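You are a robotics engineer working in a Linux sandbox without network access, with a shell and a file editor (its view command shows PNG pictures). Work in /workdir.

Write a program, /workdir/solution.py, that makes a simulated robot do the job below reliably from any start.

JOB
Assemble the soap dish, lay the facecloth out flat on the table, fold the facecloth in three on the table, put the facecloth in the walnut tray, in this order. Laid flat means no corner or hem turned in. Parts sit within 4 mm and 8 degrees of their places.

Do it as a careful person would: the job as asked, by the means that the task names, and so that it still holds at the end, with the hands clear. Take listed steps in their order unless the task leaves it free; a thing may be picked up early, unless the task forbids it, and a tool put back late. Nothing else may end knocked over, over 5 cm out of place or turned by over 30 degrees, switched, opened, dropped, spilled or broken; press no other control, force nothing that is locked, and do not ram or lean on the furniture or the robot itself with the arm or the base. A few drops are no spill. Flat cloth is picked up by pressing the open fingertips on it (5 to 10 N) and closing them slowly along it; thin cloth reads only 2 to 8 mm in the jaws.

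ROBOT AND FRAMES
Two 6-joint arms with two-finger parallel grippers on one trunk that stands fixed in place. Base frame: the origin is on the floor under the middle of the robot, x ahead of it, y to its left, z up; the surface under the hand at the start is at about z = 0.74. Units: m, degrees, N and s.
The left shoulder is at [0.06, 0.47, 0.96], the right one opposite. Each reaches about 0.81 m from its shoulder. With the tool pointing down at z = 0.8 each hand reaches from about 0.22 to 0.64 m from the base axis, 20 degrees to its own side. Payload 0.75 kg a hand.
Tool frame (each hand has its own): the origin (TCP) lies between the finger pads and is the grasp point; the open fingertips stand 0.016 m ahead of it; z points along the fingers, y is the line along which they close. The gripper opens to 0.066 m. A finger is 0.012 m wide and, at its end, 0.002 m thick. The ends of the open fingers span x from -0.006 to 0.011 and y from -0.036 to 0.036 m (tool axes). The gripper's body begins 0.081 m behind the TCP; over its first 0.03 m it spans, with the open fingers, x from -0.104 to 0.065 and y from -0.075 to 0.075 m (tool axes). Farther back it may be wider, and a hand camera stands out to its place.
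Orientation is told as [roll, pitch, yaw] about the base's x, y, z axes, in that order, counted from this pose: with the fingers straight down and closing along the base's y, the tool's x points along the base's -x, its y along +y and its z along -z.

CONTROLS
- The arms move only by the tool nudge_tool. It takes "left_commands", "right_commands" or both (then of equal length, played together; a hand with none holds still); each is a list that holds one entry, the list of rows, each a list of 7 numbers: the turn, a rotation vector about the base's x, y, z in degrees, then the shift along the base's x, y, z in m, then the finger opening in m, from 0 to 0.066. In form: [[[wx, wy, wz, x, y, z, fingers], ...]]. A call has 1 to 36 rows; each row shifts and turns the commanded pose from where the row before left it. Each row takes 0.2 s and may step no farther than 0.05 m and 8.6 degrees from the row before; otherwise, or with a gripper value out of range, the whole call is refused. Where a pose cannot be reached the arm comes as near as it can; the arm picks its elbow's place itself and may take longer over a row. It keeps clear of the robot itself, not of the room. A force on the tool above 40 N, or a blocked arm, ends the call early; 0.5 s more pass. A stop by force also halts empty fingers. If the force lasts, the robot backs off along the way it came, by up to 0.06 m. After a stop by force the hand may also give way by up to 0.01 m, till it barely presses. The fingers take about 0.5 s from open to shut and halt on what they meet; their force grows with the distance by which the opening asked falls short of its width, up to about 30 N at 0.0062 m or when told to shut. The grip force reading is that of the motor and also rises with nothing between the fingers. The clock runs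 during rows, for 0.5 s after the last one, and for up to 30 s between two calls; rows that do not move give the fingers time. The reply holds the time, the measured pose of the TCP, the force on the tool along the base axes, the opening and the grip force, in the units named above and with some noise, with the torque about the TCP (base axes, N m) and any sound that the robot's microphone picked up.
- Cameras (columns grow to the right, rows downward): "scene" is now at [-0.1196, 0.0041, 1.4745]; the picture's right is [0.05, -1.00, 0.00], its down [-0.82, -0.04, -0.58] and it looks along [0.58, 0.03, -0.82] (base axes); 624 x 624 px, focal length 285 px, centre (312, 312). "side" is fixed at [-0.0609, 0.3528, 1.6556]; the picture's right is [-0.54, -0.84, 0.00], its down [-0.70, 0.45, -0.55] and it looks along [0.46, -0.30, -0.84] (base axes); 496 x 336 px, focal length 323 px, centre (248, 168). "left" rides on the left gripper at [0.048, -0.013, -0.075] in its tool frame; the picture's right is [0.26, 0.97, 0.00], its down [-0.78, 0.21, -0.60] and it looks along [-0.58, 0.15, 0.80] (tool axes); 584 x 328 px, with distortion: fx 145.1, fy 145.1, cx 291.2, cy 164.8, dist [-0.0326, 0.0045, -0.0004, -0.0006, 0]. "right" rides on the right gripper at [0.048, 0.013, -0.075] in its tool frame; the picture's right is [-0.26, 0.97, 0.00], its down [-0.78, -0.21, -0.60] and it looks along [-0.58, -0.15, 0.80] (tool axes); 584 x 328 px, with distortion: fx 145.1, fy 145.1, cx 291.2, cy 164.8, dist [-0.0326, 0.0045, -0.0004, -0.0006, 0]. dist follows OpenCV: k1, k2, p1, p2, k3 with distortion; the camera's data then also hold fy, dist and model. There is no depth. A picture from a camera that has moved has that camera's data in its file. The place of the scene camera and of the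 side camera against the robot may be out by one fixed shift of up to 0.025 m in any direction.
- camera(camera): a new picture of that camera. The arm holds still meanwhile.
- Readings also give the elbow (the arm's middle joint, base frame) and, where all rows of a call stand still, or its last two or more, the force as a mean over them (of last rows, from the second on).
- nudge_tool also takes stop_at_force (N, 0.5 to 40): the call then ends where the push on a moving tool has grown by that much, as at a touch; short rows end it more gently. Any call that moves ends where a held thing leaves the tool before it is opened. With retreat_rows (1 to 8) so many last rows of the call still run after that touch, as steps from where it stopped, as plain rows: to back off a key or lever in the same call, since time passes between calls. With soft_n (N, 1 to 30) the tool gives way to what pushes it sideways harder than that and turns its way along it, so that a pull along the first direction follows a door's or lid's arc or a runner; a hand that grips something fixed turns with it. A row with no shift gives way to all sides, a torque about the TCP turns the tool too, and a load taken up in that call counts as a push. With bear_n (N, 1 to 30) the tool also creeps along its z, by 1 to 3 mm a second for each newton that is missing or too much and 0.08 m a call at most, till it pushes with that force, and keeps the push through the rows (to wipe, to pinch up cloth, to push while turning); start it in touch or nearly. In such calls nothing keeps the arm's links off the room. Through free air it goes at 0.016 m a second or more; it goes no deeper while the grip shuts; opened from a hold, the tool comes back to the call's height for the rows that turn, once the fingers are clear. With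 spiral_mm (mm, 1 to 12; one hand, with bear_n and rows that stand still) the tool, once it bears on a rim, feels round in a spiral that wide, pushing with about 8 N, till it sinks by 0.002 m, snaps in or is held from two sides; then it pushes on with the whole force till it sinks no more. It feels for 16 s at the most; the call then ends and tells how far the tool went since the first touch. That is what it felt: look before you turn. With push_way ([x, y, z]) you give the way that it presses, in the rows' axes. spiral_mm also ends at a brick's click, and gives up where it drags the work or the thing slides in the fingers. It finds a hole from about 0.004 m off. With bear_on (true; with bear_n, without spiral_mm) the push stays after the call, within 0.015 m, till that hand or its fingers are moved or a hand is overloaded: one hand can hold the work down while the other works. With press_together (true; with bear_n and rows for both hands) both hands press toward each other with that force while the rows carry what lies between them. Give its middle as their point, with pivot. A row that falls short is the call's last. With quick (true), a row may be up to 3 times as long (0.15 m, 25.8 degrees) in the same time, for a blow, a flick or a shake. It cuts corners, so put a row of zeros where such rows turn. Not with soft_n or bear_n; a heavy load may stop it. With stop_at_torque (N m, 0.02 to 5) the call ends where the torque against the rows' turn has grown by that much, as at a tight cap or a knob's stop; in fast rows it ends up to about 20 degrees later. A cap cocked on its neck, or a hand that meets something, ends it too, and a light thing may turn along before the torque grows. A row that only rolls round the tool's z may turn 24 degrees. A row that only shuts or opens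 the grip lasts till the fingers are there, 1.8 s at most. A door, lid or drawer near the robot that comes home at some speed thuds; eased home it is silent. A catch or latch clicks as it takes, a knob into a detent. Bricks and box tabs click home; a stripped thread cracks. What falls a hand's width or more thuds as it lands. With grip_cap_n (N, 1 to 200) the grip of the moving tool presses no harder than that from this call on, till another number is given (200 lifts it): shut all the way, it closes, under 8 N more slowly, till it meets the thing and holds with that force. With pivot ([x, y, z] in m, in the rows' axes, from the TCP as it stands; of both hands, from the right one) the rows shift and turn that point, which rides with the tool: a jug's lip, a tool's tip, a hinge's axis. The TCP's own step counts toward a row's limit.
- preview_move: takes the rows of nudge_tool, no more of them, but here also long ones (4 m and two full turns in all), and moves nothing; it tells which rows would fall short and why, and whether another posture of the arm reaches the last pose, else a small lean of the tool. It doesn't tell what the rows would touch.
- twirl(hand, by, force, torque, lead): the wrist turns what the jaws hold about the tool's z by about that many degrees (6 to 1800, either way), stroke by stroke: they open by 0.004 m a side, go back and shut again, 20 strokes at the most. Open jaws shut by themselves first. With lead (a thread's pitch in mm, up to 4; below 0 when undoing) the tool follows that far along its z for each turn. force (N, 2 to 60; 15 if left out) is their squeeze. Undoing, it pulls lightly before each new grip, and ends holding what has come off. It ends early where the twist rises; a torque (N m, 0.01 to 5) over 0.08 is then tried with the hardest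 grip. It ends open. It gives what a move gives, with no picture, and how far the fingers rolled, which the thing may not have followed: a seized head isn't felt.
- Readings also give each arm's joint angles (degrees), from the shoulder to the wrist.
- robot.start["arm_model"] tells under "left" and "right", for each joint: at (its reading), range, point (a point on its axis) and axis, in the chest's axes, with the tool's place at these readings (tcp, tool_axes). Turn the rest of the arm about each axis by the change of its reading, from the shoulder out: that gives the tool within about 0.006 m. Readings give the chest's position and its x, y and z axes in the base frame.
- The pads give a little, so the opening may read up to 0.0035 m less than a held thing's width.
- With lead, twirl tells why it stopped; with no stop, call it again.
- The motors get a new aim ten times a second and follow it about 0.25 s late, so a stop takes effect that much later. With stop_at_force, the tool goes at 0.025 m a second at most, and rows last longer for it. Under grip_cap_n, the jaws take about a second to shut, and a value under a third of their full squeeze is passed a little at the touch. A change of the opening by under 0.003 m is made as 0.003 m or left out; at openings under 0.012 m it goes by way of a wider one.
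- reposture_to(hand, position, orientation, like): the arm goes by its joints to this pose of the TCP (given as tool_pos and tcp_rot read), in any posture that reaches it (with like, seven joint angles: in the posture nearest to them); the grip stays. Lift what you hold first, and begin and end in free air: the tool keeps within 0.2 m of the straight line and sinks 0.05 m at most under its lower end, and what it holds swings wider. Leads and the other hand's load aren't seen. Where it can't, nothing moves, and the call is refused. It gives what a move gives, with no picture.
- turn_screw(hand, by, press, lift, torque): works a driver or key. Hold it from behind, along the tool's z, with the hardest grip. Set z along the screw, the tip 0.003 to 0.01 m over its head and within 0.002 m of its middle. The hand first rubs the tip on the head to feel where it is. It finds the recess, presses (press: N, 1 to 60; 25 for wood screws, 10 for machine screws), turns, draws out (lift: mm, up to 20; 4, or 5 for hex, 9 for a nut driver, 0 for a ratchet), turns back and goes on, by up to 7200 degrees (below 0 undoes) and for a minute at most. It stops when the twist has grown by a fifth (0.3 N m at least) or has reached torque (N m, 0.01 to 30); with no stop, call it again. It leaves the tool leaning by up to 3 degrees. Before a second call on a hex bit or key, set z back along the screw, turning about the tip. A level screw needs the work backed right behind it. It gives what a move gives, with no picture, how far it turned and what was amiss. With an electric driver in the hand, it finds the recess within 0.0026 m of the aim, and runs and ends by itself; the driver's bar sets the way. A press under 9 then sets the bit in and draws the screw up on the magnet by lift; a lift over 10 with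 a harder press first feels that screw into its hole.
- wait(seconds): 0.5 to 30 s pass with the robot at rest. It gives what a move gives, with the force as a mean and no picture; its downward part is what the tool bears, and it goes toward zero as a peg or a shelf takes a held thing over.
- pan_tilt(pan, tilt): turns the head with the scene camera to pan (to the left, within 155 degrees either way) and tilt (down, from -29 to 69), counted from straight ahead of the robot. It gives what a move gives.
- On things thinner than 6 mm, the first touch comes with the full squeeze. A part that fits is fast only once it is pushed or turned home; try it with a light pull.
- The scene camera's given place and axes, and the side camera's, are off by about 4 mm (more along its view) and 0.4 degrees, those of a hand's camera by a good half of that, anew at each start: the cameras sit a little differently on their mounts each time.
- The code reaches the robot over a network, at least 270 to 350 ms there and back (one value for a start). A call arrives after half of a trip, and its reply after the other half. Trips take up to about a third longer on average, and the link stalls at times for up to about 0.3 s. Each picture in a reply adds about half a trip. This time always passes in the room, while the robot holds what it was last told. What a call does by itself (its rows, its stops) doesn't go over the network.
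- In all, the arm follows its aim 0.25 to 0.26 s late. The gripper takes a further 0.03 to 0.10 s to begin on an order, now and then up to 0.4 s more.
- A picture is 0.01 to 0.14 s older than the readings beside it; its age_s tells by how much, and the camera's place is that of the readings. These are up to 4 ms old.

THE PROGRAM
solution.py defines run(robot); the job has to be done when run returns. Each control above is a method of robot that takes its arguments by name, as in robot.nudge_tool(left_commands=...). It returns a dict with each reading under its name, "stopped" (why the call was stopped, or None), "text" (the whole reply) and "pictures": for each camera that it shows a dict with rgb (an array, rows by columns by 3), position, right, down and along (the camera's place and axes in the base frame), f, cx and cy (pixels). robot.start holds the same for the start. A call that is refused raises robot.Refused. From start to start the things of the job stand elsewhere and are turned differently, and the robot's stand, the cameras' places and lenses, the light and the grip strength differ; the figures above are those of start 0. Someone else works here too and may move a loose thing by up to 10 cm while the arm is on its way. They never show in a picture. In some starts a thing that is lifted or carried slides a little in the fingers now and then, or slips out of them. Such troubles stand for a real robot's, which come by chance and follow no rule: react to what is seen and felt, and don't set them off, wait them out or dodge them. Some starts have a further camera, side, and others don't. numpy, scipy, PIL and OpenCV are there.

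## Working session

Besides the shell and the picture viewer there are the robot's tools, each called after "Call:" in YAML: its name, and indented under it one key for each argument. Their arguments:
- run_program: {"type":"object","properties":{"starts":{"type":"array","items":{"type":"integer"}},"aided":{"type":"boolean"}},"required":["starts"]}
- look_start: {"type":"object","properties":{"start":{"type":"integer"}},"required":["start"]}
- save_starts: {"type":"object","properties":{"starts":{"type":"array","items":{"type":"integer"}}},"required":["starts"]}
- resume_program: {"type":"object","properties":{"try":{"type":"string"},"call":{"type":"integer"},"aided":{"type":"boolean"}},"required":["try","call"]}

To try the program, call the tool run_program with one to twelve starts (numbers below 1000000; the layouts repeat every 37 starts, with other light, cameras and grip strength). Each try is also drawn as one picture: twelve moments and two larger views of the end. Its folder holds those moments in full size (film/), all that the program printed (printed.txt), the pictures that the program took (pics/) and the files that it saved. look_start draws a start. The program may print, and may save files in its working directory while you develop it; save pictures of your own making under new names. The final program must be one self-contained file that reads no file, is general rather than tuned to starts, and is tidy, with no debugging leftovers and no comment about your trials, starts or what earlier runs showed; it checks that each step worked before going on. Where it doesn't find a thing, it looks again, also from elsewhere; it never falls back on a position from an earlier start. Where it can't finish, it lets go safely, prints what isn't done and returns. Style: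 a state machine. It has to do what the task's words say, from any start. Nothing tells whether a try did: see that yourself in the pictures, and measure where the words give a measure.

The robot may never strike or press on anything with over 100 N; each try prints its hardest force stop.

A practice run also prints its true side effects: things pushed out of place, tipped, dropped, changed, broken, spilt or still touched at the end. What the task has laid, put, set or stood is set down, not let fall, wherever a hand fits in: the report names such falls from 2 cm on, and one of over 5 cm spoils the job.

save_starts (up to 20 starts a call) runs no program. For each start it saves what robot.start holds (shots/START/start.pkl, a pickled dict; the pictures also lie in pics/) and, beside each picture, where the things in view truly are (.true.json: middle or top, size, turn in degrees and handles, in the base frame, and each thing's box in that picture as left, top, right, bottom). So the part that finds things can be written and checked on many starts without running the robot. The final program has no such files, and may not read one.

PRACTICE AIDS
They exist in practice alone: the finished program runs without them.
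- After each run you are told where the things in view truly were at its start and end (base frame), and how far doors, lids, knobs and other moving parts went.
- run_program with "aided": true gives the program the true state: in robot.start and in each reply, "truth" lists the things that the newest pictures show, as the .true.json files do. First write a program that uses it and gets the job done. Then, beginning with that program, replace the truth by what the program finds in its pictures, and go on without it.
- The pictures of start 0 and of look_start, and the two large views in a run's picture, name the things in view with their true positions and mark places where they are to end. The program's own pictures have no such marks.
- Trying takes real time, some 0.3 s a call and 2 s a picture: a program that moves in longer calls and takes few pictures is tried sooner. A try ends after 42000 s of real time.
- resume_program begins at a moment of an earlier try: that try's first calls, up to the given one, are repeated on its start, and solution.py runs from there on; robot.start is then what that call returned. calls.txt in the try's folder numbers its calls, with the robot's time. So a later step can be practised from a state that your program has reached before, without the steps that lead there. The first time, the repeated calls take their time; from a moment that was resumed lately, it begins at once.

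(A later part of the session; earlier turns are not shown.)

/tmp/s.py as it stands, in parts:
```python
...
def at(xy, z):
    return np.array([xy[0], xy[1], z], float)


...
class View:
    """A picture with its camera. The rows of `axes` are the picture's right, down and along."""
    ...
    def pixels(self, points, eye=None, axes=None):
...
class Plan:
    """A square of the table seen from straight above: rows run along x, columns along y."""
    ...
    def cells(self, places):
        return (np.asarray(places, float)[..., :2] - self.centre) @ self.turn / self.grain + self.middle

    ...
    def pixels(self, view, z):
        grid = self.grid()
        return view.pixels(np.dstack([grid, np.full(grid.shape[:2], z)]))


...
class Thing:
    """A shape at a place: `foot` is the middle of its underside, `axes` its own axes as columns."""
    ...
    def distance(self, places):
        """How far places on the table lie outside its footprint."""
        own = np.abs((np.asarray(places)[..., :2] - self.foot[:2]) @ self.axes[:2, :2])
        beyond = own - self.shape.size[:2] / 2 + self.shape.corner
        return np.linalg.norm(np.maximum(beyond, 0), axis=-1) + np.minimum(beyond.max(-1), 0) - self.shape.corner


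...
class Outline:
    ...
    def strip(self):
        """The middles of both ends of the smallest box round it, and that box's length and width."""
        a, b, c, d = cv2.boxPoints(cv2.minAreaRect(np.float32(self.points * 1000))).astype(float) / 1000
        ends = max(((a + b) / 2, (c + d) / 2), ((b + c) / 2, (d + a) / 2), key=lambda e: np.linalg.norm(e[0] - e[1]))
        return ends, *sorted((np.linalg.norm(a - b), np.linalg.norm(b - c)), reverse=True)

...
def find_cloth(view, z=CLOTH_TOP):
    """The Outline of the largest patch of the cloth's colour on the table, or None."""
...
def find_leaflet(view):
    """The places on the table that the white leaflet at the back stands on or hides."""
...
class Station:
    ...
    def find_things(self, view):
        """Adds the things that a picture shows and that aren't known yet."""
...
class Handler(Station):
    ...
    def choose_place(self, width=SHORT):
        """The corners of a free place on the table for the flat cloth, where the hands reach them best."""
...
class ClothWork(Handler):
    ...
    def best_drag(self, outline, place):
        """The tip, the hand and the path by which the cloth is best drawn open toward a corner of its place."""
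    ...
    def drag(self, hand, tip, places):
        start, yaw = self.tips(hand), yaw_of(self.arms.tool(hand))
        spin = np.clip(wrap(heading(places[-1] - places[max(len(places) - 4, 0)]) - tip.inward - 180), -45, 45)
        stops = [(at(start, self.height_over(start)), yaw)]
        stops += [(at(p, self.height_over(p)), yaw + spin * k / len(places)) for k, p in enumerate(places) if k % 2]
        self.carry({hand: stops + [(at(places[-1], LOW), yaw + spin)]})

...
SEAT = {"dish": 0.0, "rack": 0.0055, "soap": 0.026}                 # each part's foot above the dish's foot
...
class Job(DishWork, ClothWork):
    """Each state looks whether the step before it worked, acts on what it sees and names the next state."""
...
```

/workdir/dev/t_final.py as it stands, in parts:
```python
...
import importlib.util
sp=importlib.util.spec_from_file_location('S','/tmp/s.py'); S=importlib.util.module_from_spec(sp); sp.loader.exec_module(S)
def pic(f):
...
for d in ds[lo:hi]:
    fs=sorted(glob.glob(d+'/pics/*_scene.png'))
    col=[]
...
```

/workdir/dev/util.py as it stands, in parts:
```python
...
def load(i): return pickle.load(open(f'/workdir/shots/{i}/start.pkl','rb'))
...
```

View /workdir/view/s.png

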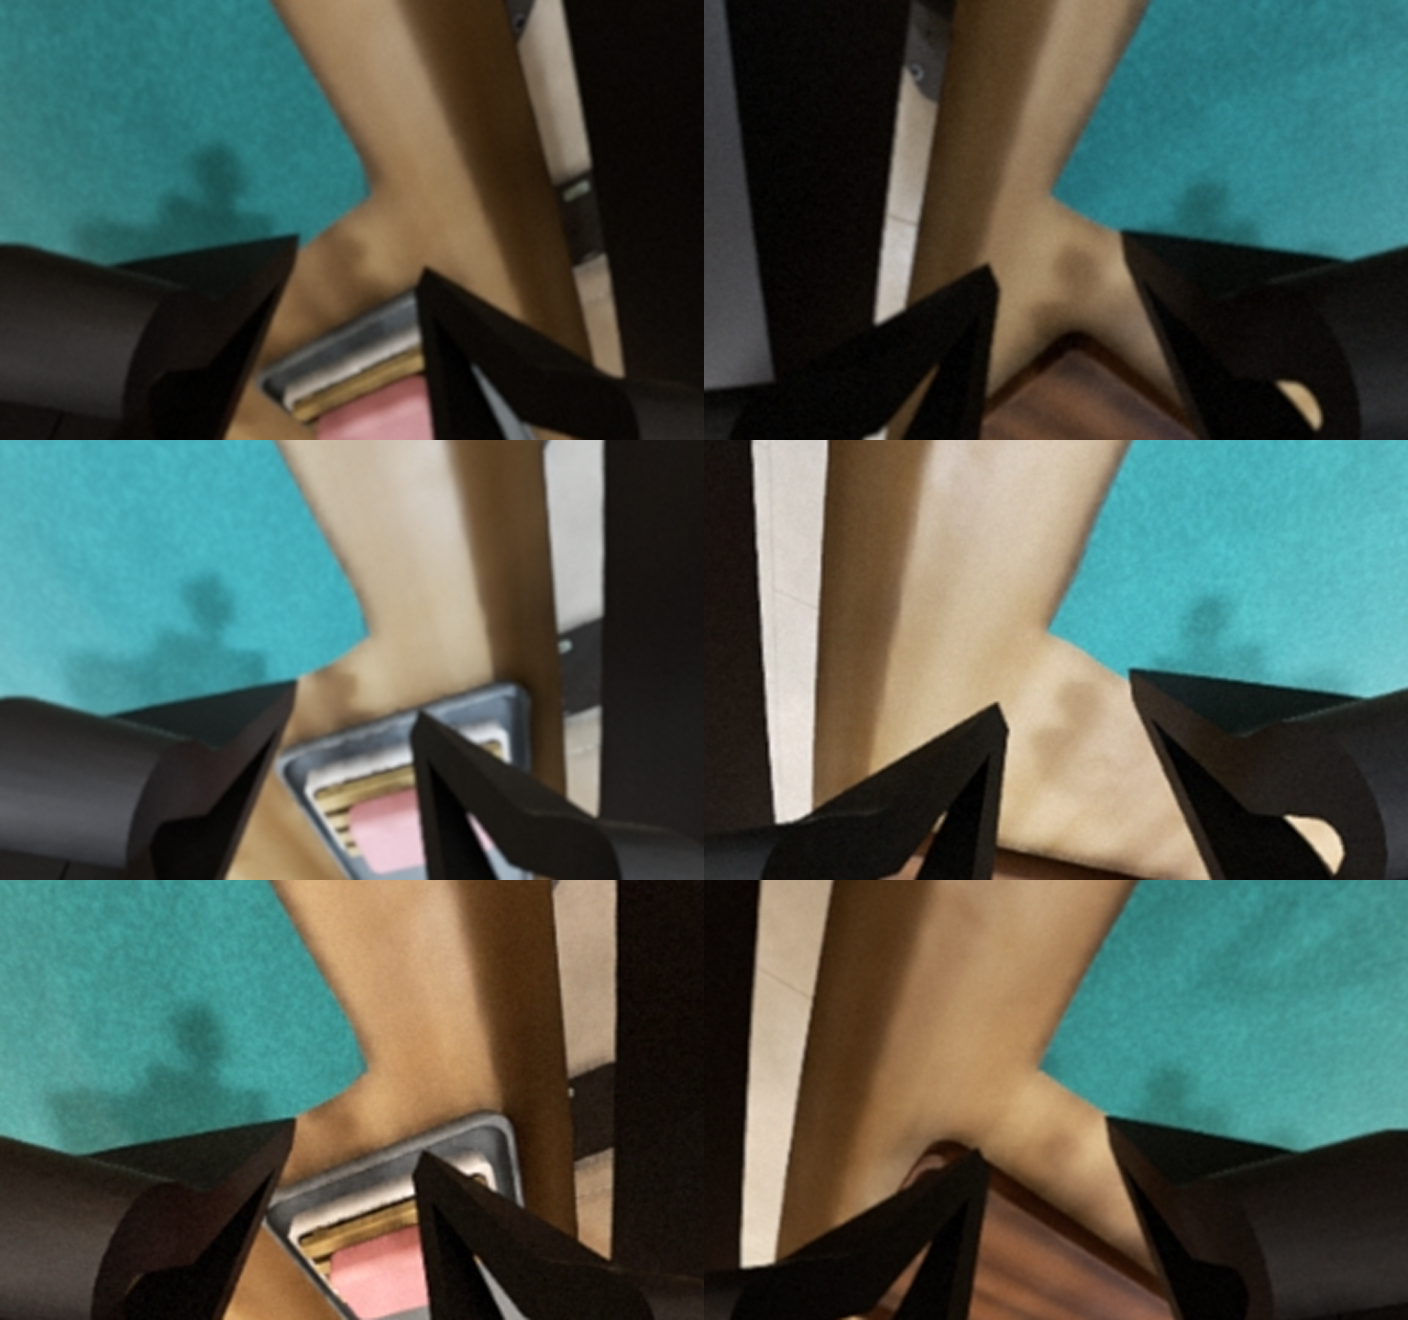

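Call:
run_program:
  starts: [260,261,262,263,264,265,266,267,268,269,270,271]

```text
start 260: the program ran to its end; ended at 403 s after 162 calls; force stops 0; side effects: none; picture: runs/062_start260/film.png
truly, at the start (base frame, m): china soap dish middle [0.271, 0.165, 0.755], turned 0.0 degrees; bamboo soap rack middle [0.271, 0.265, 0.756], turned 0.0 degrees; pink rose soap middle [0.27, 0.353, 0.758], turned 0.0 degrees; facecloth middle [0.524, 0.217, 0.757], its own corners [[0.64, 0.216, 0.746], [0.528, 0.265, 0.743], [0.527, 0.277, 0.759], [0.442, 0.08, 0.743]], 35% lying open; table top [0.588, -0.178, 0.74], turned 90.0 degrees; walnut tray top [0.386, -0.408, 0.746], turned 92.0 degrees; grey soap tray middle [0.271, 0.253, 0.746], turned -90.0 degrees; walnut tray middle [0.386, -0.408, 0.753], turned -88.0 degrees
truly, at the end (base frame, m): china soap dish middle [0.271, 0.161, 0.755], turned 0.0 degrees; bamboo soap rack middle [0.27, 0.162, 0.762], turned 1.0 degrees; pink rose soap middle [0.268, 0.161, 0.785], turned 1.0 degrees; facecloth middle [0.382, -0.409, 0.756], its own corners [[0.515, -0.349, 0.759], [0.241, -0.384, 0.756], [0.245, -0.474, 0.766], [0.518, -0.45, 0.766]], 35% lying open; table top [0.588, -0.178, 0.74], turned 90.0 degrees; walnut tray top [0.386, -0.408, 0.746], turned 92.0 degrees; walnut tray middle [0.386, -0.408, 0.753], turned -88.0 degrees
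The job is done.

start 261: the program ran to its end; ended at 342 s after 149 calls; force stops 0; side effects: none; picture: runs/062_start261/film.png
truly, at the start (base frame, m): china soap dish middle [0.286, 0.238, 0.755], turned 2.0 degrees; bamboo soap rack middle [0.3, 0.353, 0.756], turned -173.0 degrees; pink rose soap middle [0.28, 0.426, 0.758], turned 2.0 degrees; facecloth middle [0.541, 0.34, 0.758], its own corners [[0.65, 0.362, 0.763], [0.539, 0.389, 0.743], [0.528, 0.413, 0.768], [0.479, 0.19, 0.743]], 36% lying open; table top [0.588, -0.129, 0.74], turned 90.0 degrees; walnut tray top [0.387, -0.327, 0.746], turned 83.0 degrees; grey soap tray middle [0.283, 0.326, 0.746], turned -88.0 degrees; walnut tray middle [0.387, -0.327, 0.753], turned -97.0 degrees
truly, at the end (base frame, m): china soap dish middle [0.286, 0.235, 0.755], turned 2.0 degrees; bamboo soap rack middle [0.285, 0.234, 0.762], turned -178.0 degrees; pink rose soap middle [0.287, 0.234, 0.785], turned 2.0 degrees; facecloth middle [0.384, -0.334, 0.757], its own corners [[0.519, -0.312, 0.771], [0.242, -0.289, 0.76], [0.243, -0.386, 0.755], [0.509, -0.404, 0.758]], 36% lying open; table top [0.588, -0.129, 0.74], turned 90.0 degrees; walnut tray top [0.387, -0.327, 0.746], turned 83.0 degrees
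The job is done.

start 262: the program ran to its end; ended at 418 s after 180 calls; force stops 0; side effects: none; picture: runs/062_start262/film.png
truly, at the start (base frame, m): china soap dish middle [0.289, 0.099, 0.755], turned 3.0 degrees; bamboo soap rack middle [0.283, 0.199, 0.756], turned 3.0 degrees; pink rose soap middle [0.278, 0.287, 0.758], turned 3.0 degrees; facecloth middle [0.533, 0.24, 0.757], its own corners [[0.652, 0.216, 0.747], [0.547, 0.289, 0.743], [0.497, 0.371, 0.764], [0.451, 0.122, 0.743]], 38% lying open; table top [0.588, -0.228, 0.74], turned 90.0 degrees; walnut tray top [0.397, -0.441, 0.746], turned 69.0 degrees; grey soap tray middle [0.284, 0.187, 0.746], turned -87.0 degrees
truly, at the end (base frame, m): china soap dish middle [0.289, 0.097, 0.755], turned 4.0 degrees; bamboo soap rack middle [0.287, 0.097, 0.762], turned 4.0 degrees; pink rose soap middle [0.287, 0.096, 0.785], turned 4.0 degrees; facecloth middle [0.41, -0.428, 0.757], its own corners [[0.52, -0.522, 0.776], [0.27, -0.42, 0.77], [0.298, -0.337, 0.76], [0.546, -0.446, 0.756]], 32% lying open; table top [0.588, -0.228, 0.74], turned 90.0 degrees; walnut tray top [0.397, -0.441, 0.746], turned 69.0 degrees; walnut tray middle [0.397, -0.441, 0.753], turned -111.0 degrees
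The job is done.

start 263: the program ran to its end; ended at 353 s after 150 calls; force stops 0; side effects: none; picture: runs/062_start263/film.png
truly, at the start (base frame, m): china soap dish middle [0.298, 0.232, 0.755], turned -4.0 degrees; bamboo soap rack middle [0.305, 0.331, 0.756], turned -4.0 degrees; pink rose soap middle [0.311, 0.419, 0.758], turned -4.0 degrees; facecloth middle [0.539, 0.309, 0.757], its own corners [[0.655, 0.307, 0.746], [0.544, 0.357, 0.743], [0.537, 0.38, 0.762], [0.458, 0.172, 0.744]], 36% lying open; table top [0.588, -0.129, 0.74], turned 90.0 degrees; walnut tray top [0.412, -0.357, 0.746], turned 89.0 degrees; grey soap tray middle [0.304, 0.319, 0.746], turned -94.0 degrees; walnut tray middle [0.412, -0.357, 0.753], turned -91.0 degrees
truly, at the end (base frame, m): china soap dish middle [0.298, 0.23, 0.755], turned -4.0 degrees; bamboo soap rack middle [0.299, 0.231, 0.762], turned -4.0 degrees; pink rose soap middle [0.299, 0.229, 0.785], turned -3.0 degrees; facecloth middle [0.416, -0.355, 0.758], its own corners [[0.551, -0.414, 0.761], [0.277, -0.419, 0.76], [0.274, -0.326, 0.771], [0.548, -0.33, 0.769]], 35% lying open; table top [0.588, -0.129, 0.74], turned 90.0 degrees; walnut tray top [0.412, -0.357, 0.746], turned 89.0 degrees
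The job is done.

start 264: the program ran to its end; ended at 446 s after 176 calls; force stops 0; side effects: none; picture: runs/062_start264/film.png
truly, at the start (base frame, m): china soap dish middle [0.304, 0.111, 0.755], turned 2.0 degrees; bamboo soap rack middle [0.3, 0.211, 0.756], turned 2.0 degrees; pink rose soap middle [0.297, 0.299, 0.758], turned 2.0 degrees; facecloth middle [0.521, 0.145, 0.757], its own corners [[0.62, 0.116, 0.771], [0.537, 0.179, 0.742], [0.547, 0.207, 0.762], [0.458, 0.026, 0.743]], 34% lying open; table top [0.588, -0.229, 0.74], turned 90.0 degrees; walnut tray top [0.384, -0.415, 0.746], turned 85.0 degrees; grey soap tray middle [0.3, 0.199, 0.746], turned -88.0 degrees; walnut tray middle [0.384, -0.415, 0.753], turned -95.0 degrees
truly, at the end (base frame, m): china soap dish middle [0.304, 0.11, 0.755], turned 3.0 degrees; bamboo soap rack middle [0.305, 0.11, 0.762], turned 2.0 degrees; pink rose soap middle [0.305, 0.108, 0.785], turned 2.0 degrees; facecloth middle [0.389, -0.418, 0.755], its own corners [[0.528, -0.384, 0.755], [0.253, -0.373, 0.756], [0.243, -0.459, 0.764], [0.516, -0.477, 0.772]], 35% lying open; table top [0.588, -0.229, 0.74], turned 90.0 degrees; walnut tray top [0.384, -0.415, 0.746], turned 85.0 degrees; walnut tray middle [0.384, -0.415, 0.753], turned -95.0 degrees
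The job is done.

start 265: the program ran to its end; ended at 362 s after 165 calls; force stops 0; side effects: none; picture: runs/062_start265/film.png
truly, at the start (base frame, m): china soap dish middle [0.294, 0.104, 0.755], turned -7.0 degrees; bamboo soap rack middle [0.307, 0.203, 0.756], turned -7.0 degrees; pink rose soap middle [0.296, 0.29, 0.758], turned 129.0 degrees; facecloth middle [0.548, 0.168, 0.758], its own corners [[0.664, 0.18, 0.746], [0.544, 0.222, 0.743], [0.546, 0.239, 0.763], [0.504, 0.015, 0.743]], 34% lying open; table top [0.588, -0.229, 0.74], turned 90.0 degrees; walnut tray top [0.411, -0.438, 0.746], turned 76.0 degrees; grey soap tray middle [0.305, 0.192, 0.746], turned -97.0 degrees; walnut tray middle [0.411, -0.438, 0.753], turned -104.0 degrees
truly, at the end (base frame, m): china soap dish middle [0.294, 0.101, 0.755], turned -7.0 degrees; bamboo soap rack middle [0.294, 0.101, 0.762], turned -7.0 degrees; pink rose soap middle [0.293, 0.102, 0.785], turned 173.0 degrees; facecloth middle [0.415, -0.428, 0.755], its own corners [[0.531, -0.507, 0.769], [0.266, -0.43, 0.762], [0.29, -0.353, 0.759], [0.556, -0.422, 0.759]], 35% lying open; table top [0.588, -0.229, 0.74], turned 90.0 degrees; walnut tray top [0.411, -0.438, 0.746], turned 76.0 degrees; walnut tray middle [0.411, -0.438, 0.753], turned -104.0 degrees
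The job is done.

start 266: the program ran to its end; ended at 460 s after 186 calls; force stops 0; side effects: none; picture: runs/062_start266/film.png
truly, at the start (base frame, m): china soap dish middle [0.324, 0.19, 0.755], turned 0.0 degrees; bamboo soap rack middle [0.324, 0.29, 0.756], turned 0.0 degrees; pink rose soap middle [0.328, 0.388, 0.758], turned 10.0 degrees; facecloth middle [0.581, 0.228, 0.757], its own corners [[0.691, 0.201, 0.745], [0.6, 0.271, 0.743], [0.564, 0.357, 0.776], [0.473, 0.111, 0.743]], 37% lying open; table top [0.588, -0.178, 0.74], turned 90.0 degrees; walnut tray top [0.409, -0.364, 0.746], turned 92.0 degrees; grey soap tray middle [0.324, 0.278, 0.746], turned -90.0 degrees
truly, at the end (base frame, m): china soap dish middle [0.324, 0.188, 0.755], turned 0.0 degrees; bamboo soap rack middle [0.324, 0.187, 0.762], turned 1.0 degrees; pink rose soap middle [0.323, 0.186, 0.785], turned 1.0 degrees; facecloth middle [0.406, -0.359, 0.756], its own corners [[0.265, -0.32, 0.755], [0.541, -0.313, 0.758], [0.542, -0.409, 0.768], [0.267, -0.415, 0.762]], 35% lying open; table top [0.588, -0.178, 0.74], turned 90.0 degrees; walnut tray top [0.409, -0.364, 0.746], turned 92.0 degrees
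The job is done.

start 267: the program ran to its end; ended at 546 s after 216 calls; force stops 0; side effects: none; picture: runs/062_start267/film.png
truly, at the start (base frame, m): china soap dish middle [0.255, 0.154, 0.755], turned -5.0 degrees; bamboo soap rack middle [0.263, 0.254, 0.756], turned -5.0 degrees; pink rose soap middle [0.27, 0.342, 0.758], turned -5.0 degrees; facecloth middle [0.506, 0.289, 0.757], its own corners [[0.621, 0.295, 0.744], [0.508, 0.332, 0.743], [0.512, 0.355, 0.762], [0.431, 0.147, 0.743]], 35% lying open; table top [0.538, -0.178, 0.74], turned 90.0 degrees; walnut tray top [0.395, -0.378, 0.746], turned 88.0 degrees; grey soap tray middle [0.262, 0.242, 0.746], turned -95.0 degrees; walnut tray middle [0.395, -0.378, 0.753], turned -92.0 degrees
truly, at the end (base frame, m): china soap dish middle [0.255, 0.152, 0.755], turned -5.0 degrees; bamboo soap rack middle [0.255, 0.151, 0.762], turned -5.0 degrees; pink rose soap middle [0.256, 0.15, 0.785], turned -5.0 degrees; facecloth middle [0.403, -0.387, 0.755], its own corners [[0.257, -0.437, 0.761], [0.531, -0.446, 0.758], [0.542, -0.343, 0.756], [0.264, -0.348, 0.752]], 36% lying open; table top [0.538, -0.178, 0.74], turned 90.0 degrees; walnut tray top [0.395, -0.378, 0.746], turned 88.0 degrees; walnut tray middle [0.395, -0.378, 0.753], turned -92.0 degrees
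The job is done.

start 268: the program ran to its end; ended at 453 s after 194 calls; force stops 0; side effects: none; picture: runs/062_start268/film.png
truly, at the start (base frame, m): china soap dish middle [0.308, 0.2, 0.755], turned 5.0 degrees; bamboo soap rack middle [0.299, 0.299, 0.756], turned 5.0 degrees; pink rose soap middle [0.292, 0.387, 0.758], turned 5.0 degrees; facecloth middle [0.532, 0.285, 0.758], its own corners [[0.641, 0.263, 0.743], [0.541, 0.331, 0.743], [0.549, 0.347, 0.762], [0.436, 0.159, 0.744]], 35% lying open; table top [0.588, -0.128, 0.74], turned 90.0 degrees; walnut tray top [0.382, -0.323, 0.746], turned 95.0 degrees; grey soap tray middle [0.3, 0.287, 0.746], turned -85.0 degrees; walnut tray middle [0.382, -0.323, 0.753], turned -85.0 degrees
truly, at the end (base frame, m): china soap dish middle [0.308, 0.197, 0.755], turned 5.0 degrees; bamboo soap rack middle [0.308, 0.196, 0.762], turned 5.0 degrees; pink rose soap middle [0.309, 0.195, 0.785], turned 5.0 degrees; facecloth middle [0.379, -0.31, 0.757], its own corners [[0.505, -0.37, 0.763], [0.234, -0.353, 0.766], [0.237, -0.278, 0.755], [0.511, -0.281, 0.771]], 35% lying open; table top [0.588, -0.128, 0.74], turned 90.0 degrees; walnut tray top [0.382, -0.323, 0.746], turned 95.0 degrees
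The job is done.

start 269: the program ran to its end; ended at 462 s after 189 calls; force stops 0; side effects: none; picture: runs/062_start269/film.png
truly, at the start (base frame, m): china soap dish middle [0.311, 0.253, 0.755], turned -3.0 degrees; bamboo soap rack middle [0.315, 0.352, 0.756], turned -3.0 degrees; pink rose soap middle [0.319, 0.44, 0.758], turned -3.0 degrees; facecloth middle [0.543, 0.315, 0.757], its own corners [[0.633, 0.241, 0.743], [0.566, 0.35, 0.743], [0.601, 0.374, 0.763], [0.461, 0.221, 0.743]], 34% lying open; table top [0.588, -0.128, 0.74], turned 90.0 degrees; walnut tray top [0.439, -0.351, 0.746], turned 80.0 degrees; grey soap tray middle [0.315, 0.34, 0.746], turned -93.0 degrees; walnut tray middle [0.439, -0.351, 0.753], turned -100.0 degrees
truly, at the end (base frame, m): china soap dish middle [0.311, 0.25, 0.755], turned -2.0 degrees; bamboo soap rack middle [0.311, 0.25, 0.762], turned -2.0 degrees; pink rose soap middle [0.311, 0.249, 0.785], turned -2.0 degrees; facecloth middle [0.435, -0.353, 0.756], its own corners [[0.577, -0.328, 0.757], [0.303, -0.292, 0.757], [0.289, -0.385, 0.765], [0.56, -0.422, 0.774]], 35% lying open; table top [0.588, -0.128, 0.74], turned 90.0 degrees; walnut tray top [0.439, -0.351, 0.746], turned 80.0 degrees
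The job is done.

start 270: the program ran to its end; ended at 389 s after 197 calls; force stops 0; side effects: none; picture: runs/062_start270/film.png
truly, at the start (base frame, m): china soap dish middle [0.293, 0.243, 0.755], turned 2.0 degrees; bamboo soap rack middle [0.334, 0.325, 0.754], turned -2.0 degrees; pink rose soap middle [0.285, 0.431, 0.758], turned 2.0 degrees; facecloth middle [0.588, 0.295, 0.757], its own corners [[0.707, 0.278, 0.743], [0.597, 0.34, 0.743], [0.595, 0.371, 0.762], [0.503, 0.162, 0.743]], 36% lying open; table top [0.588, -0.129, 0.74], turned 90.0 degrees; walnut tray top [0.435, -0.374, 0.746], turned 83.0 degrees; grey soap tray middle [0.289, 0.331, 0.746], turned -88.0 degrees; walnut tray middle [0.435, -0.374, 0.753], turned -97.0 degrees
truly, at the end (base frame, m): china soap dish middle [0.293, 0.242, 0.755], turned 2.0 degrees; bamboo soap rack middle [0.293, 0.241, 0.762], turned 3.0 degrees; pink rose soap middle [0.293, 0.241, 0.785], turned 2.0 degrees; facecloth middle [0.439, -0.379, 0.756], its own corners [[0.564, -0.447, 0.767], [0.291, -0.411, 0.766], [0.308, -0.322, 0.755], [0.575, -0.357, 0.766]], 34% lying open; table top [0.588, -0.129, 0.74], turned 90.0 degrees; walnut tray top [0.435, -0.374, 0.746], turned 83.0 degrees
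The job is done.

start 271: the program ran to its end; ended at 389 s after 162 calls; force stops 0; side effects: none; picture: runs/062_start271/film.png
truly, at the start (base frame, m): china soap dish middle [0.285, 0.244, 0.755], turned -5.0 degrees; bamboo soap rack middle [0.293, 0.344, 0.756], turned -5.0 degrees; pink rose soap middle [0.301, 0.432, 0.758], turned -5.0 degrees; facecloth middle [0.553, 0.288, 0.757], its own corners [[0.646, 0.232, 0.746], [0.578, 0.329, 0.743], [0.599, 0.366, 0.759], [0.474, 0.187, 0.743]], 36% lying open; table top [0.588, -0.128, 0.74], turned 90.0 degrees; walnut tray top [0.427, -0.375, 0.746], turned 99.0 degrees; grey soap tray middle [0.292, 0.332, 0.746], turned -95.0 degrees; walnut tray middle [0.427, -0.375, 0.753], turned -81.0 degrees
truly, at the end (base frame, m): china soap dish middle [0.285, 0.241, 0.755], turned -4.0 degrees; bamboo soap rack middle [0.285, 0.242, 0.762], turned -4.0 degrees; pink rose soap middle [0.284, 0.242, 0.785], turned -4.0 degrees; facecloth middle [0.43, -0.384, 0.755], its own corners [[0.553, -0.32, 0.757], [0.286, -0.375, 0.758], [0.302, -0.459, 0.759], [0.571, -0.416, 0.769]], 36% lying open; table top [0.588, -0.128, 0.74], turned 90.0 degrees; walnut tray top [0.427, -0.375, 0.746], turned 99.0 degrees
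The job is done.
```

```bash
cd /workdir; python3 dev/t_final.py 062 0 6; cp view/s.png view/f1.png; python3 dev/t_final.py 062 6 12; cp view/s.png view/f2.png
```

```text
(no output)
```

View /workdir/view/f1.png

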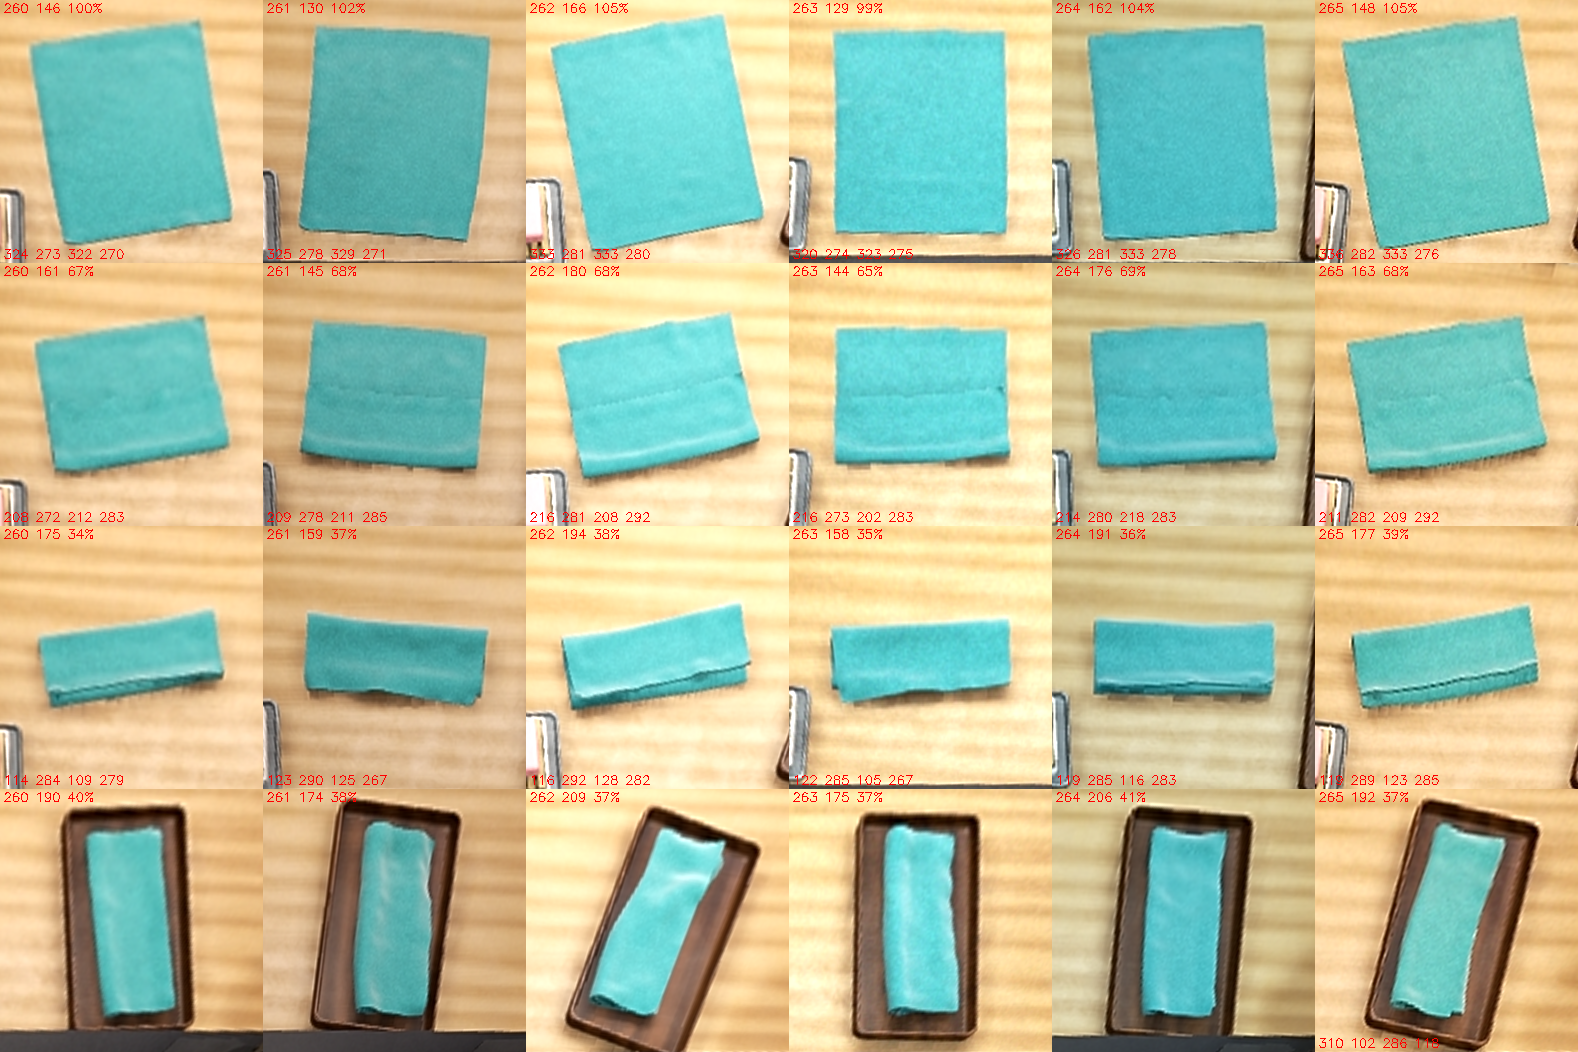

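View /workdir/view/f2.png

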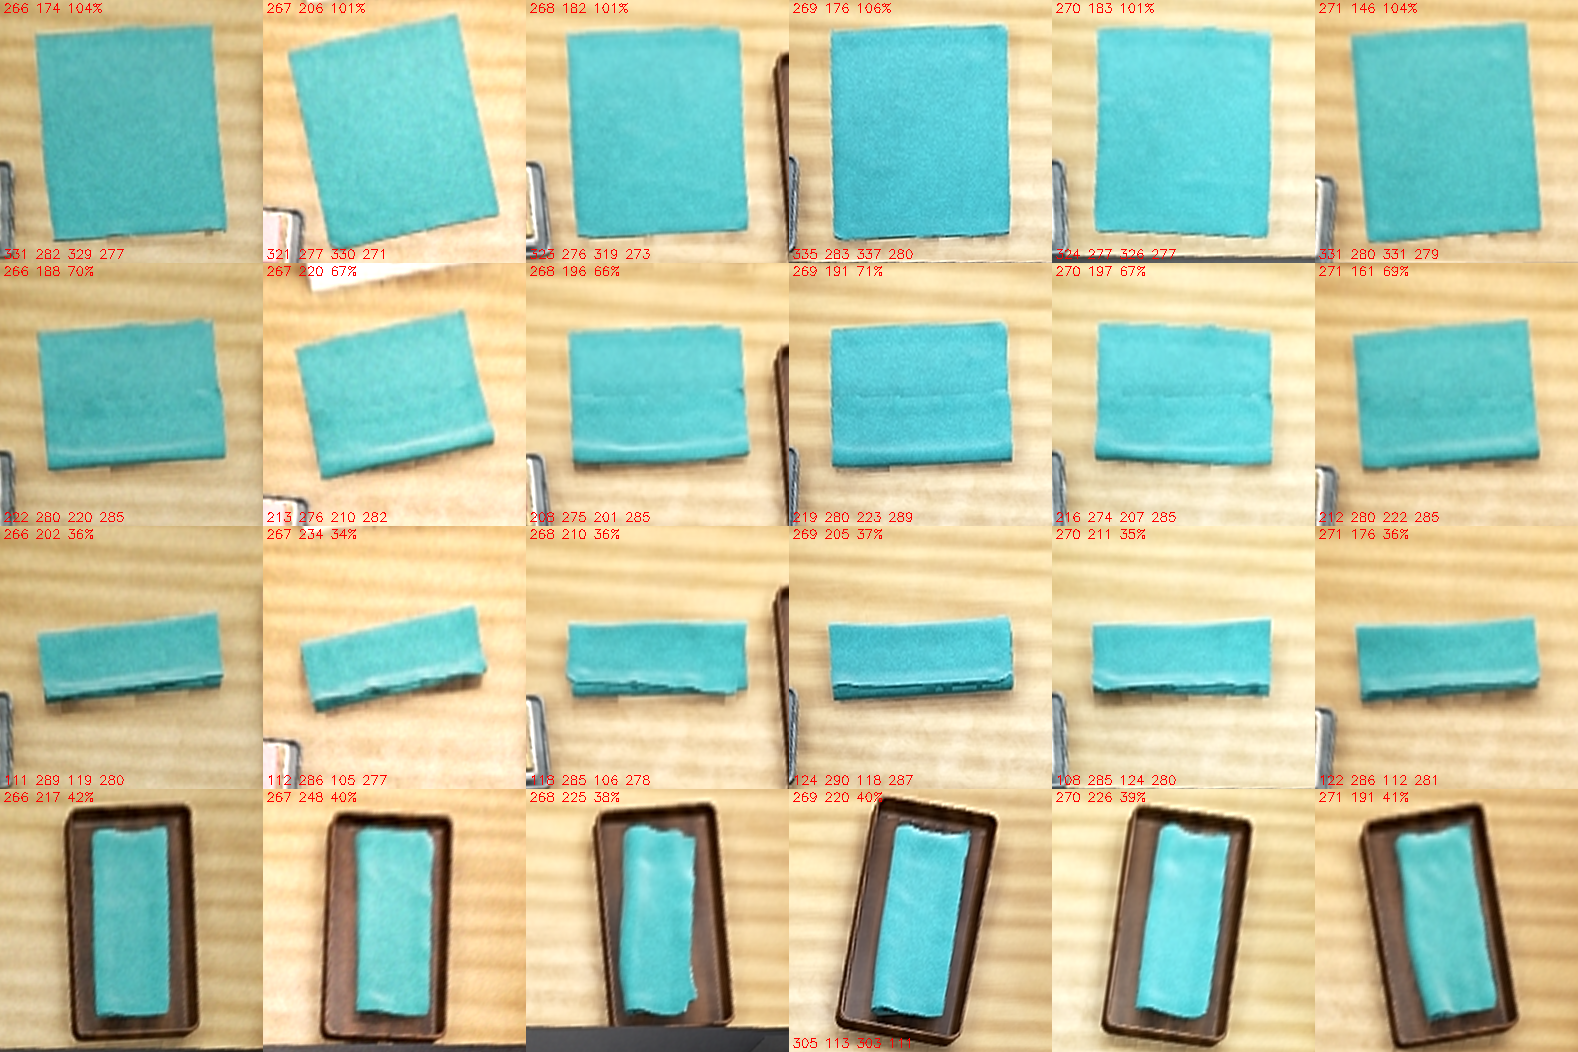

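```bash
cd /workdir; python3 - <<'EOF'
import glob
for d in sorted(glob.glob('runs/06[012]_*')):
    fs=[f.split('/')[-1] for f in sorted(glob.glob(d+'/pics/*.png')) if not f.split('/')[-1].startswith('000')]
    s=''.join({'scene':' S','left':'l','right':'r'}[f[4:-4]] for f in fs)
    parts=s.split(' S')[1:]
    print(d[-3:],' '.join(str(len(p)) if len(p)>5 else (p or '-') for p in parts), '|', open(d+'/printed.txt').read().strip()[:80])
EOF
```

```text
236 6 18 l r lr lr lr r - l | The job is done.
237 6 18 l lr lr lr lr lr r - l | The job is done.
238 6 18 l lr lr lr r - l | The job is done.
239 6 23 l l l r r lr lr lr lr r - ll | The job is done.
240 6 23 lr lr lr r - l | The job is done.
241 6 18 l lr lr lr r - l | The job is done.
242 6 18 l lr lr lr lr lr r - l | The job is done.
243 6 18 l lr lr lr r - l | The job is done.
244 6 18 l lr lr lr lr r - l | The job is done.
245 6 25 l l lr lr lr lr r - l | The job is done.
246 6 19 l lr lr lr r - l | The job is done.
247 6 18 l r lr lr lr r - l | The job is done.
248 6 18 l lr lr lr lr lr r - l | The job is done.
249 6 18 l lr lr lr lr r - ll | The job is done.
250 6 18 l lr lr lr r - l | The job is done.
251 6 22 l lr lr lr r - l | The job is done.
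252 6 18 l lr lr lr lr r - l | The job is done.
253 6 18 l lr lr lr r - l | The job is done.
254 6 18 l r lr lr lr r - l | The job is done.
255 6 18 l lr r lr lr lr r - l | The job is done.
256 6 26 l lr lr lr r - l | The job is done.
257 6 18 l l l r lr lr lr lr r - l | The job is done.
258 6 18 l r lr lr lr lr lr r - l | The job is done.
259 6 18 l lr lr lr lr r - l | The job is done.
260 6 18 l lr lr lr lr r - l | The job is done.
261 6 18 l lr lr lr r - l | The job is done.
262 6 19 l l l l lr lr lr r - l | The job is done.
263 6 18 l lr lr lr r - l | The job is done.
264 6 18 r lr lr lr lr lr r - l | The job is done.
265 6 23 r lr lr lr r - l | The job is done.
266 6 18 l l lr lr lr lr lr r - l | The job is done.
267 6 18 l l l l l - lr lr lr lr lr r - l | The job is done.
268 6 22 l l r l lr lr lr r - l | The job is done.
269 6 18 l lr lr lr lr lr lr r - l | The job is done.
270 6 27 l lr lr lr r - l | The job is done.
271 6 18 l lr lr lr lr r - l | The job is done.
```

```bash
cd /workdir; cat > dev/t_seq.py <<'EOF'
import sys,glob,json,cv2,numpy as np
import importlib.util
sp=importlib.util.spec_from_file_location('S','/tmp/s.py'); S=importlib.util.module_from_spec(sp); sp.loader.exec_module(S)
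def pic(f):
    p=json.load(open(f[:-4]+'.json')); p['rgb']=cv2.imread(f)[:,:,::-1].copy(); return p
rows=[]
for s in sys.argv[1].split(','):
    d=sorted(glob.glob('/workdir/runs/*_start%s'%s))[-1]
    fs=sorted(glob.glob(d+'/pics/*_scene.png'))[3:-4]
    row=[]
    for f in fs:
        v=S.View(pic(f)); plan=S.Plan((0.48,0.05),0.36,0.0042)
        im=cv2.remap(cv2.GaussianBlur(v.rgb,(0,0),0.5),*np.moveaxis(np.float32(plan.pixels(v,0.745)),-1,0),cv2.INTER_LINEAR)[::-1,::-1][22:-22]
        im=np.uint8(np.clip(im,0,255)).copy()
        cv2.putText(im,s+' '+f.split('/')[-1][:3],(3,12),0,0.42,(255,0,0),1); row.append(im)
    rows.append(row)
n=max(map(len,rows))
cv2.imwrite('/workdir/view/s.png',np.vstack([np.hstack(r+[0*r[0]]*(n-len(r))) for r in rows])[:,:,::-1])
EOF
python3 dev/t_seq.py 239,257,258,262,264,266,267,268,269
```

```text
(no output)
```

View /workdir/view/s.png

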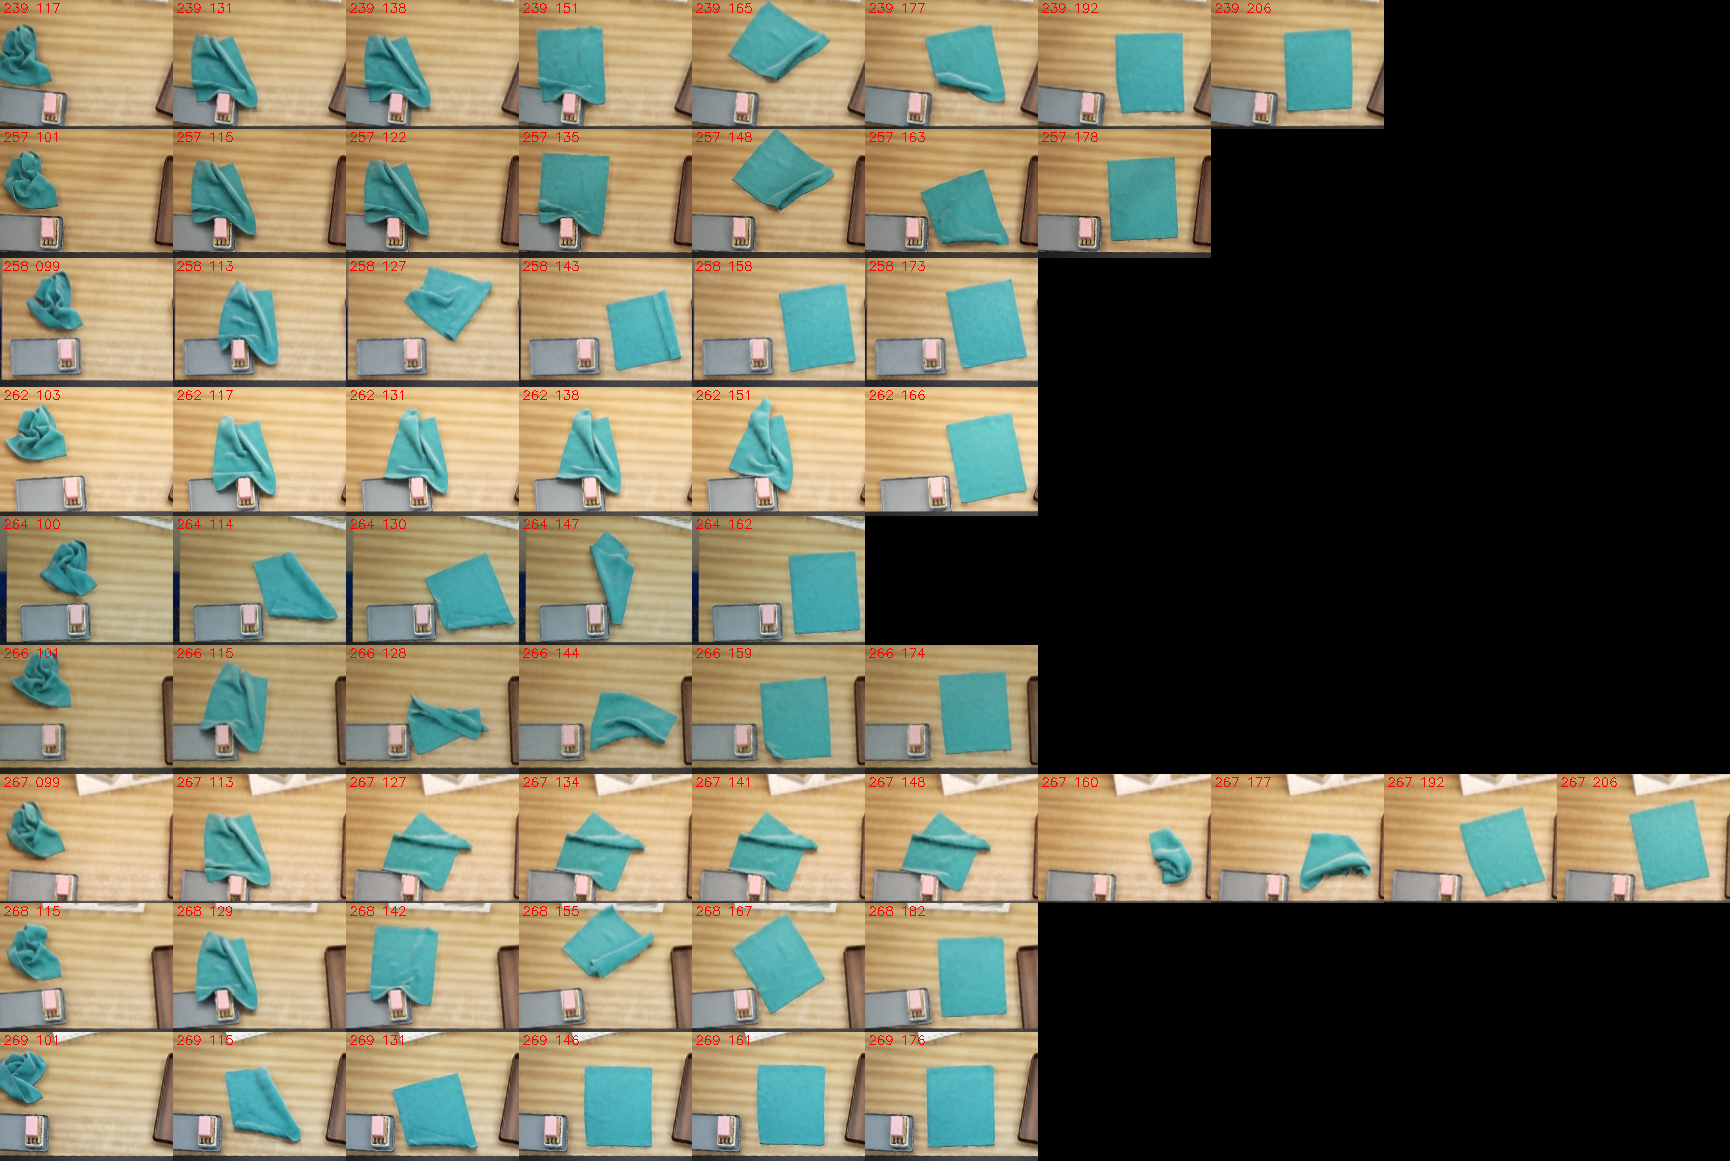

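```bash
cd /workdir; cat > dev/t_first.py <<'EOF'
import sys,glob,json,cv2,numpy as np,pickle
import importlib.util
sp=importlib.util.spec_from_file_location('S',sys.argv[2] if len(sys.argv)>2 else '/tmp/s.py'); S=importlib.util.module_from_spec(sp); sp.loader.exec_module(S)
def pic(f):
    p=json.load(open(f[:-4]+'.json')); p['rgb']=cv2.imread(f)[:,:,::-1].copy(); return p
ims=[]
for d in sorted(glob.glob('/workdir/runs/%s_*'%sys.argv[1])):
    fs=sorted(glob.glob(d+'/pics/*_scene.png'))
    v0,v1,v2=(S.View(pic(f)) for f in (fs[1],fs[3],fs[4]))
    job=S.Job.__new__(S.Job); job.things={}; job.leaflet=S.find_leaflet(v1)
    job.find_things(v0)
    if len(job.things)<5: print(d,'things',list(job.things)); continue
    dish=job.things['dish']
    for n in ('rack','soap'): job.things[n]=S.Thing(n,S.at(dish.foot,dish.foot[2]+S.SEAT[n]),dish.axes)
    o=S.find_cloth(v1); place=job.choose_place(); drag=job.best_drag(o,place)
    plan=S.Plan((0.48,0.1),0.36,0.0029)
    im=cv2.remap(v2.rgb,*np.moveaxis(np.float32(plan.pixels(v2,0.745)),-1,0),cv2.INTER_LINEAR)
    im=np.uint8(np.clip(im,0,255)).copy()
    px=lambda p:np.int32(np.round(plan.cells(p)[...,::-1]))
    cv2.polylines(im,[px(o.points)],True,(0,0,255),1); cv2.polylines(im,[px(place)],True,(255,255,255),1)
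    t=''
    if drag:
        cv2.polylines(im,[px(np.vstack([drag[1].place,drag[2]]))],False,(255,0,0),2); t=drag[0][0]+' %d'%(1000*dish.distance(drag[2]).min())
    im=im[::-1,::-1][30:-30].copy()
    cv2.putText(im,d[-3:]+' '+t,(3,12),0,0.45,(255,0,0),1); ims.append(im)
while len(ims)%6: ims.append(0*ims[0])
cv2.imwrite('/workdir/view/s.png',np.vstack([np.hstack(ims[i:i+6]) for i in range(0,len(ims),6)])[:,:,::-1])
EOF
time python3 dev/t_first.py '06[012]'
```

```text
Traceback (most recent call last):
  File "/workdir/dev/t_first.py", line 11, in <module>
    job.find_things(v0)
    ~~~~~~~~~~~~~~~^^^^
  File "/tmp/s.py", line 913, in find_things
    thing = find(view, name, *((near[0], 0.28) if near else ((MIDDLE, 0.0), 0.65)))
  File "/tmp/s.py", line 744, in find
    return thing if thing and likeness + 0.5 * refine_from_afar(view, thing)[0] > sure else None
                                               ~~~~~~~~~~~~~~~~^^^^^^^^^^^^^
  File "/tmp/s.py", line 734, in refine_from_afar
    tilts = [0.008, 4.0, 4.0] if view.camera in HANDS else [0.012, 0.4, 0.4]
                                 ^^^^^^^^^^^
AttributeError: 'View' object has no attribute 'camera'

real	0m5.015s
user	0m5.060s
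sys	0m0.210s
```

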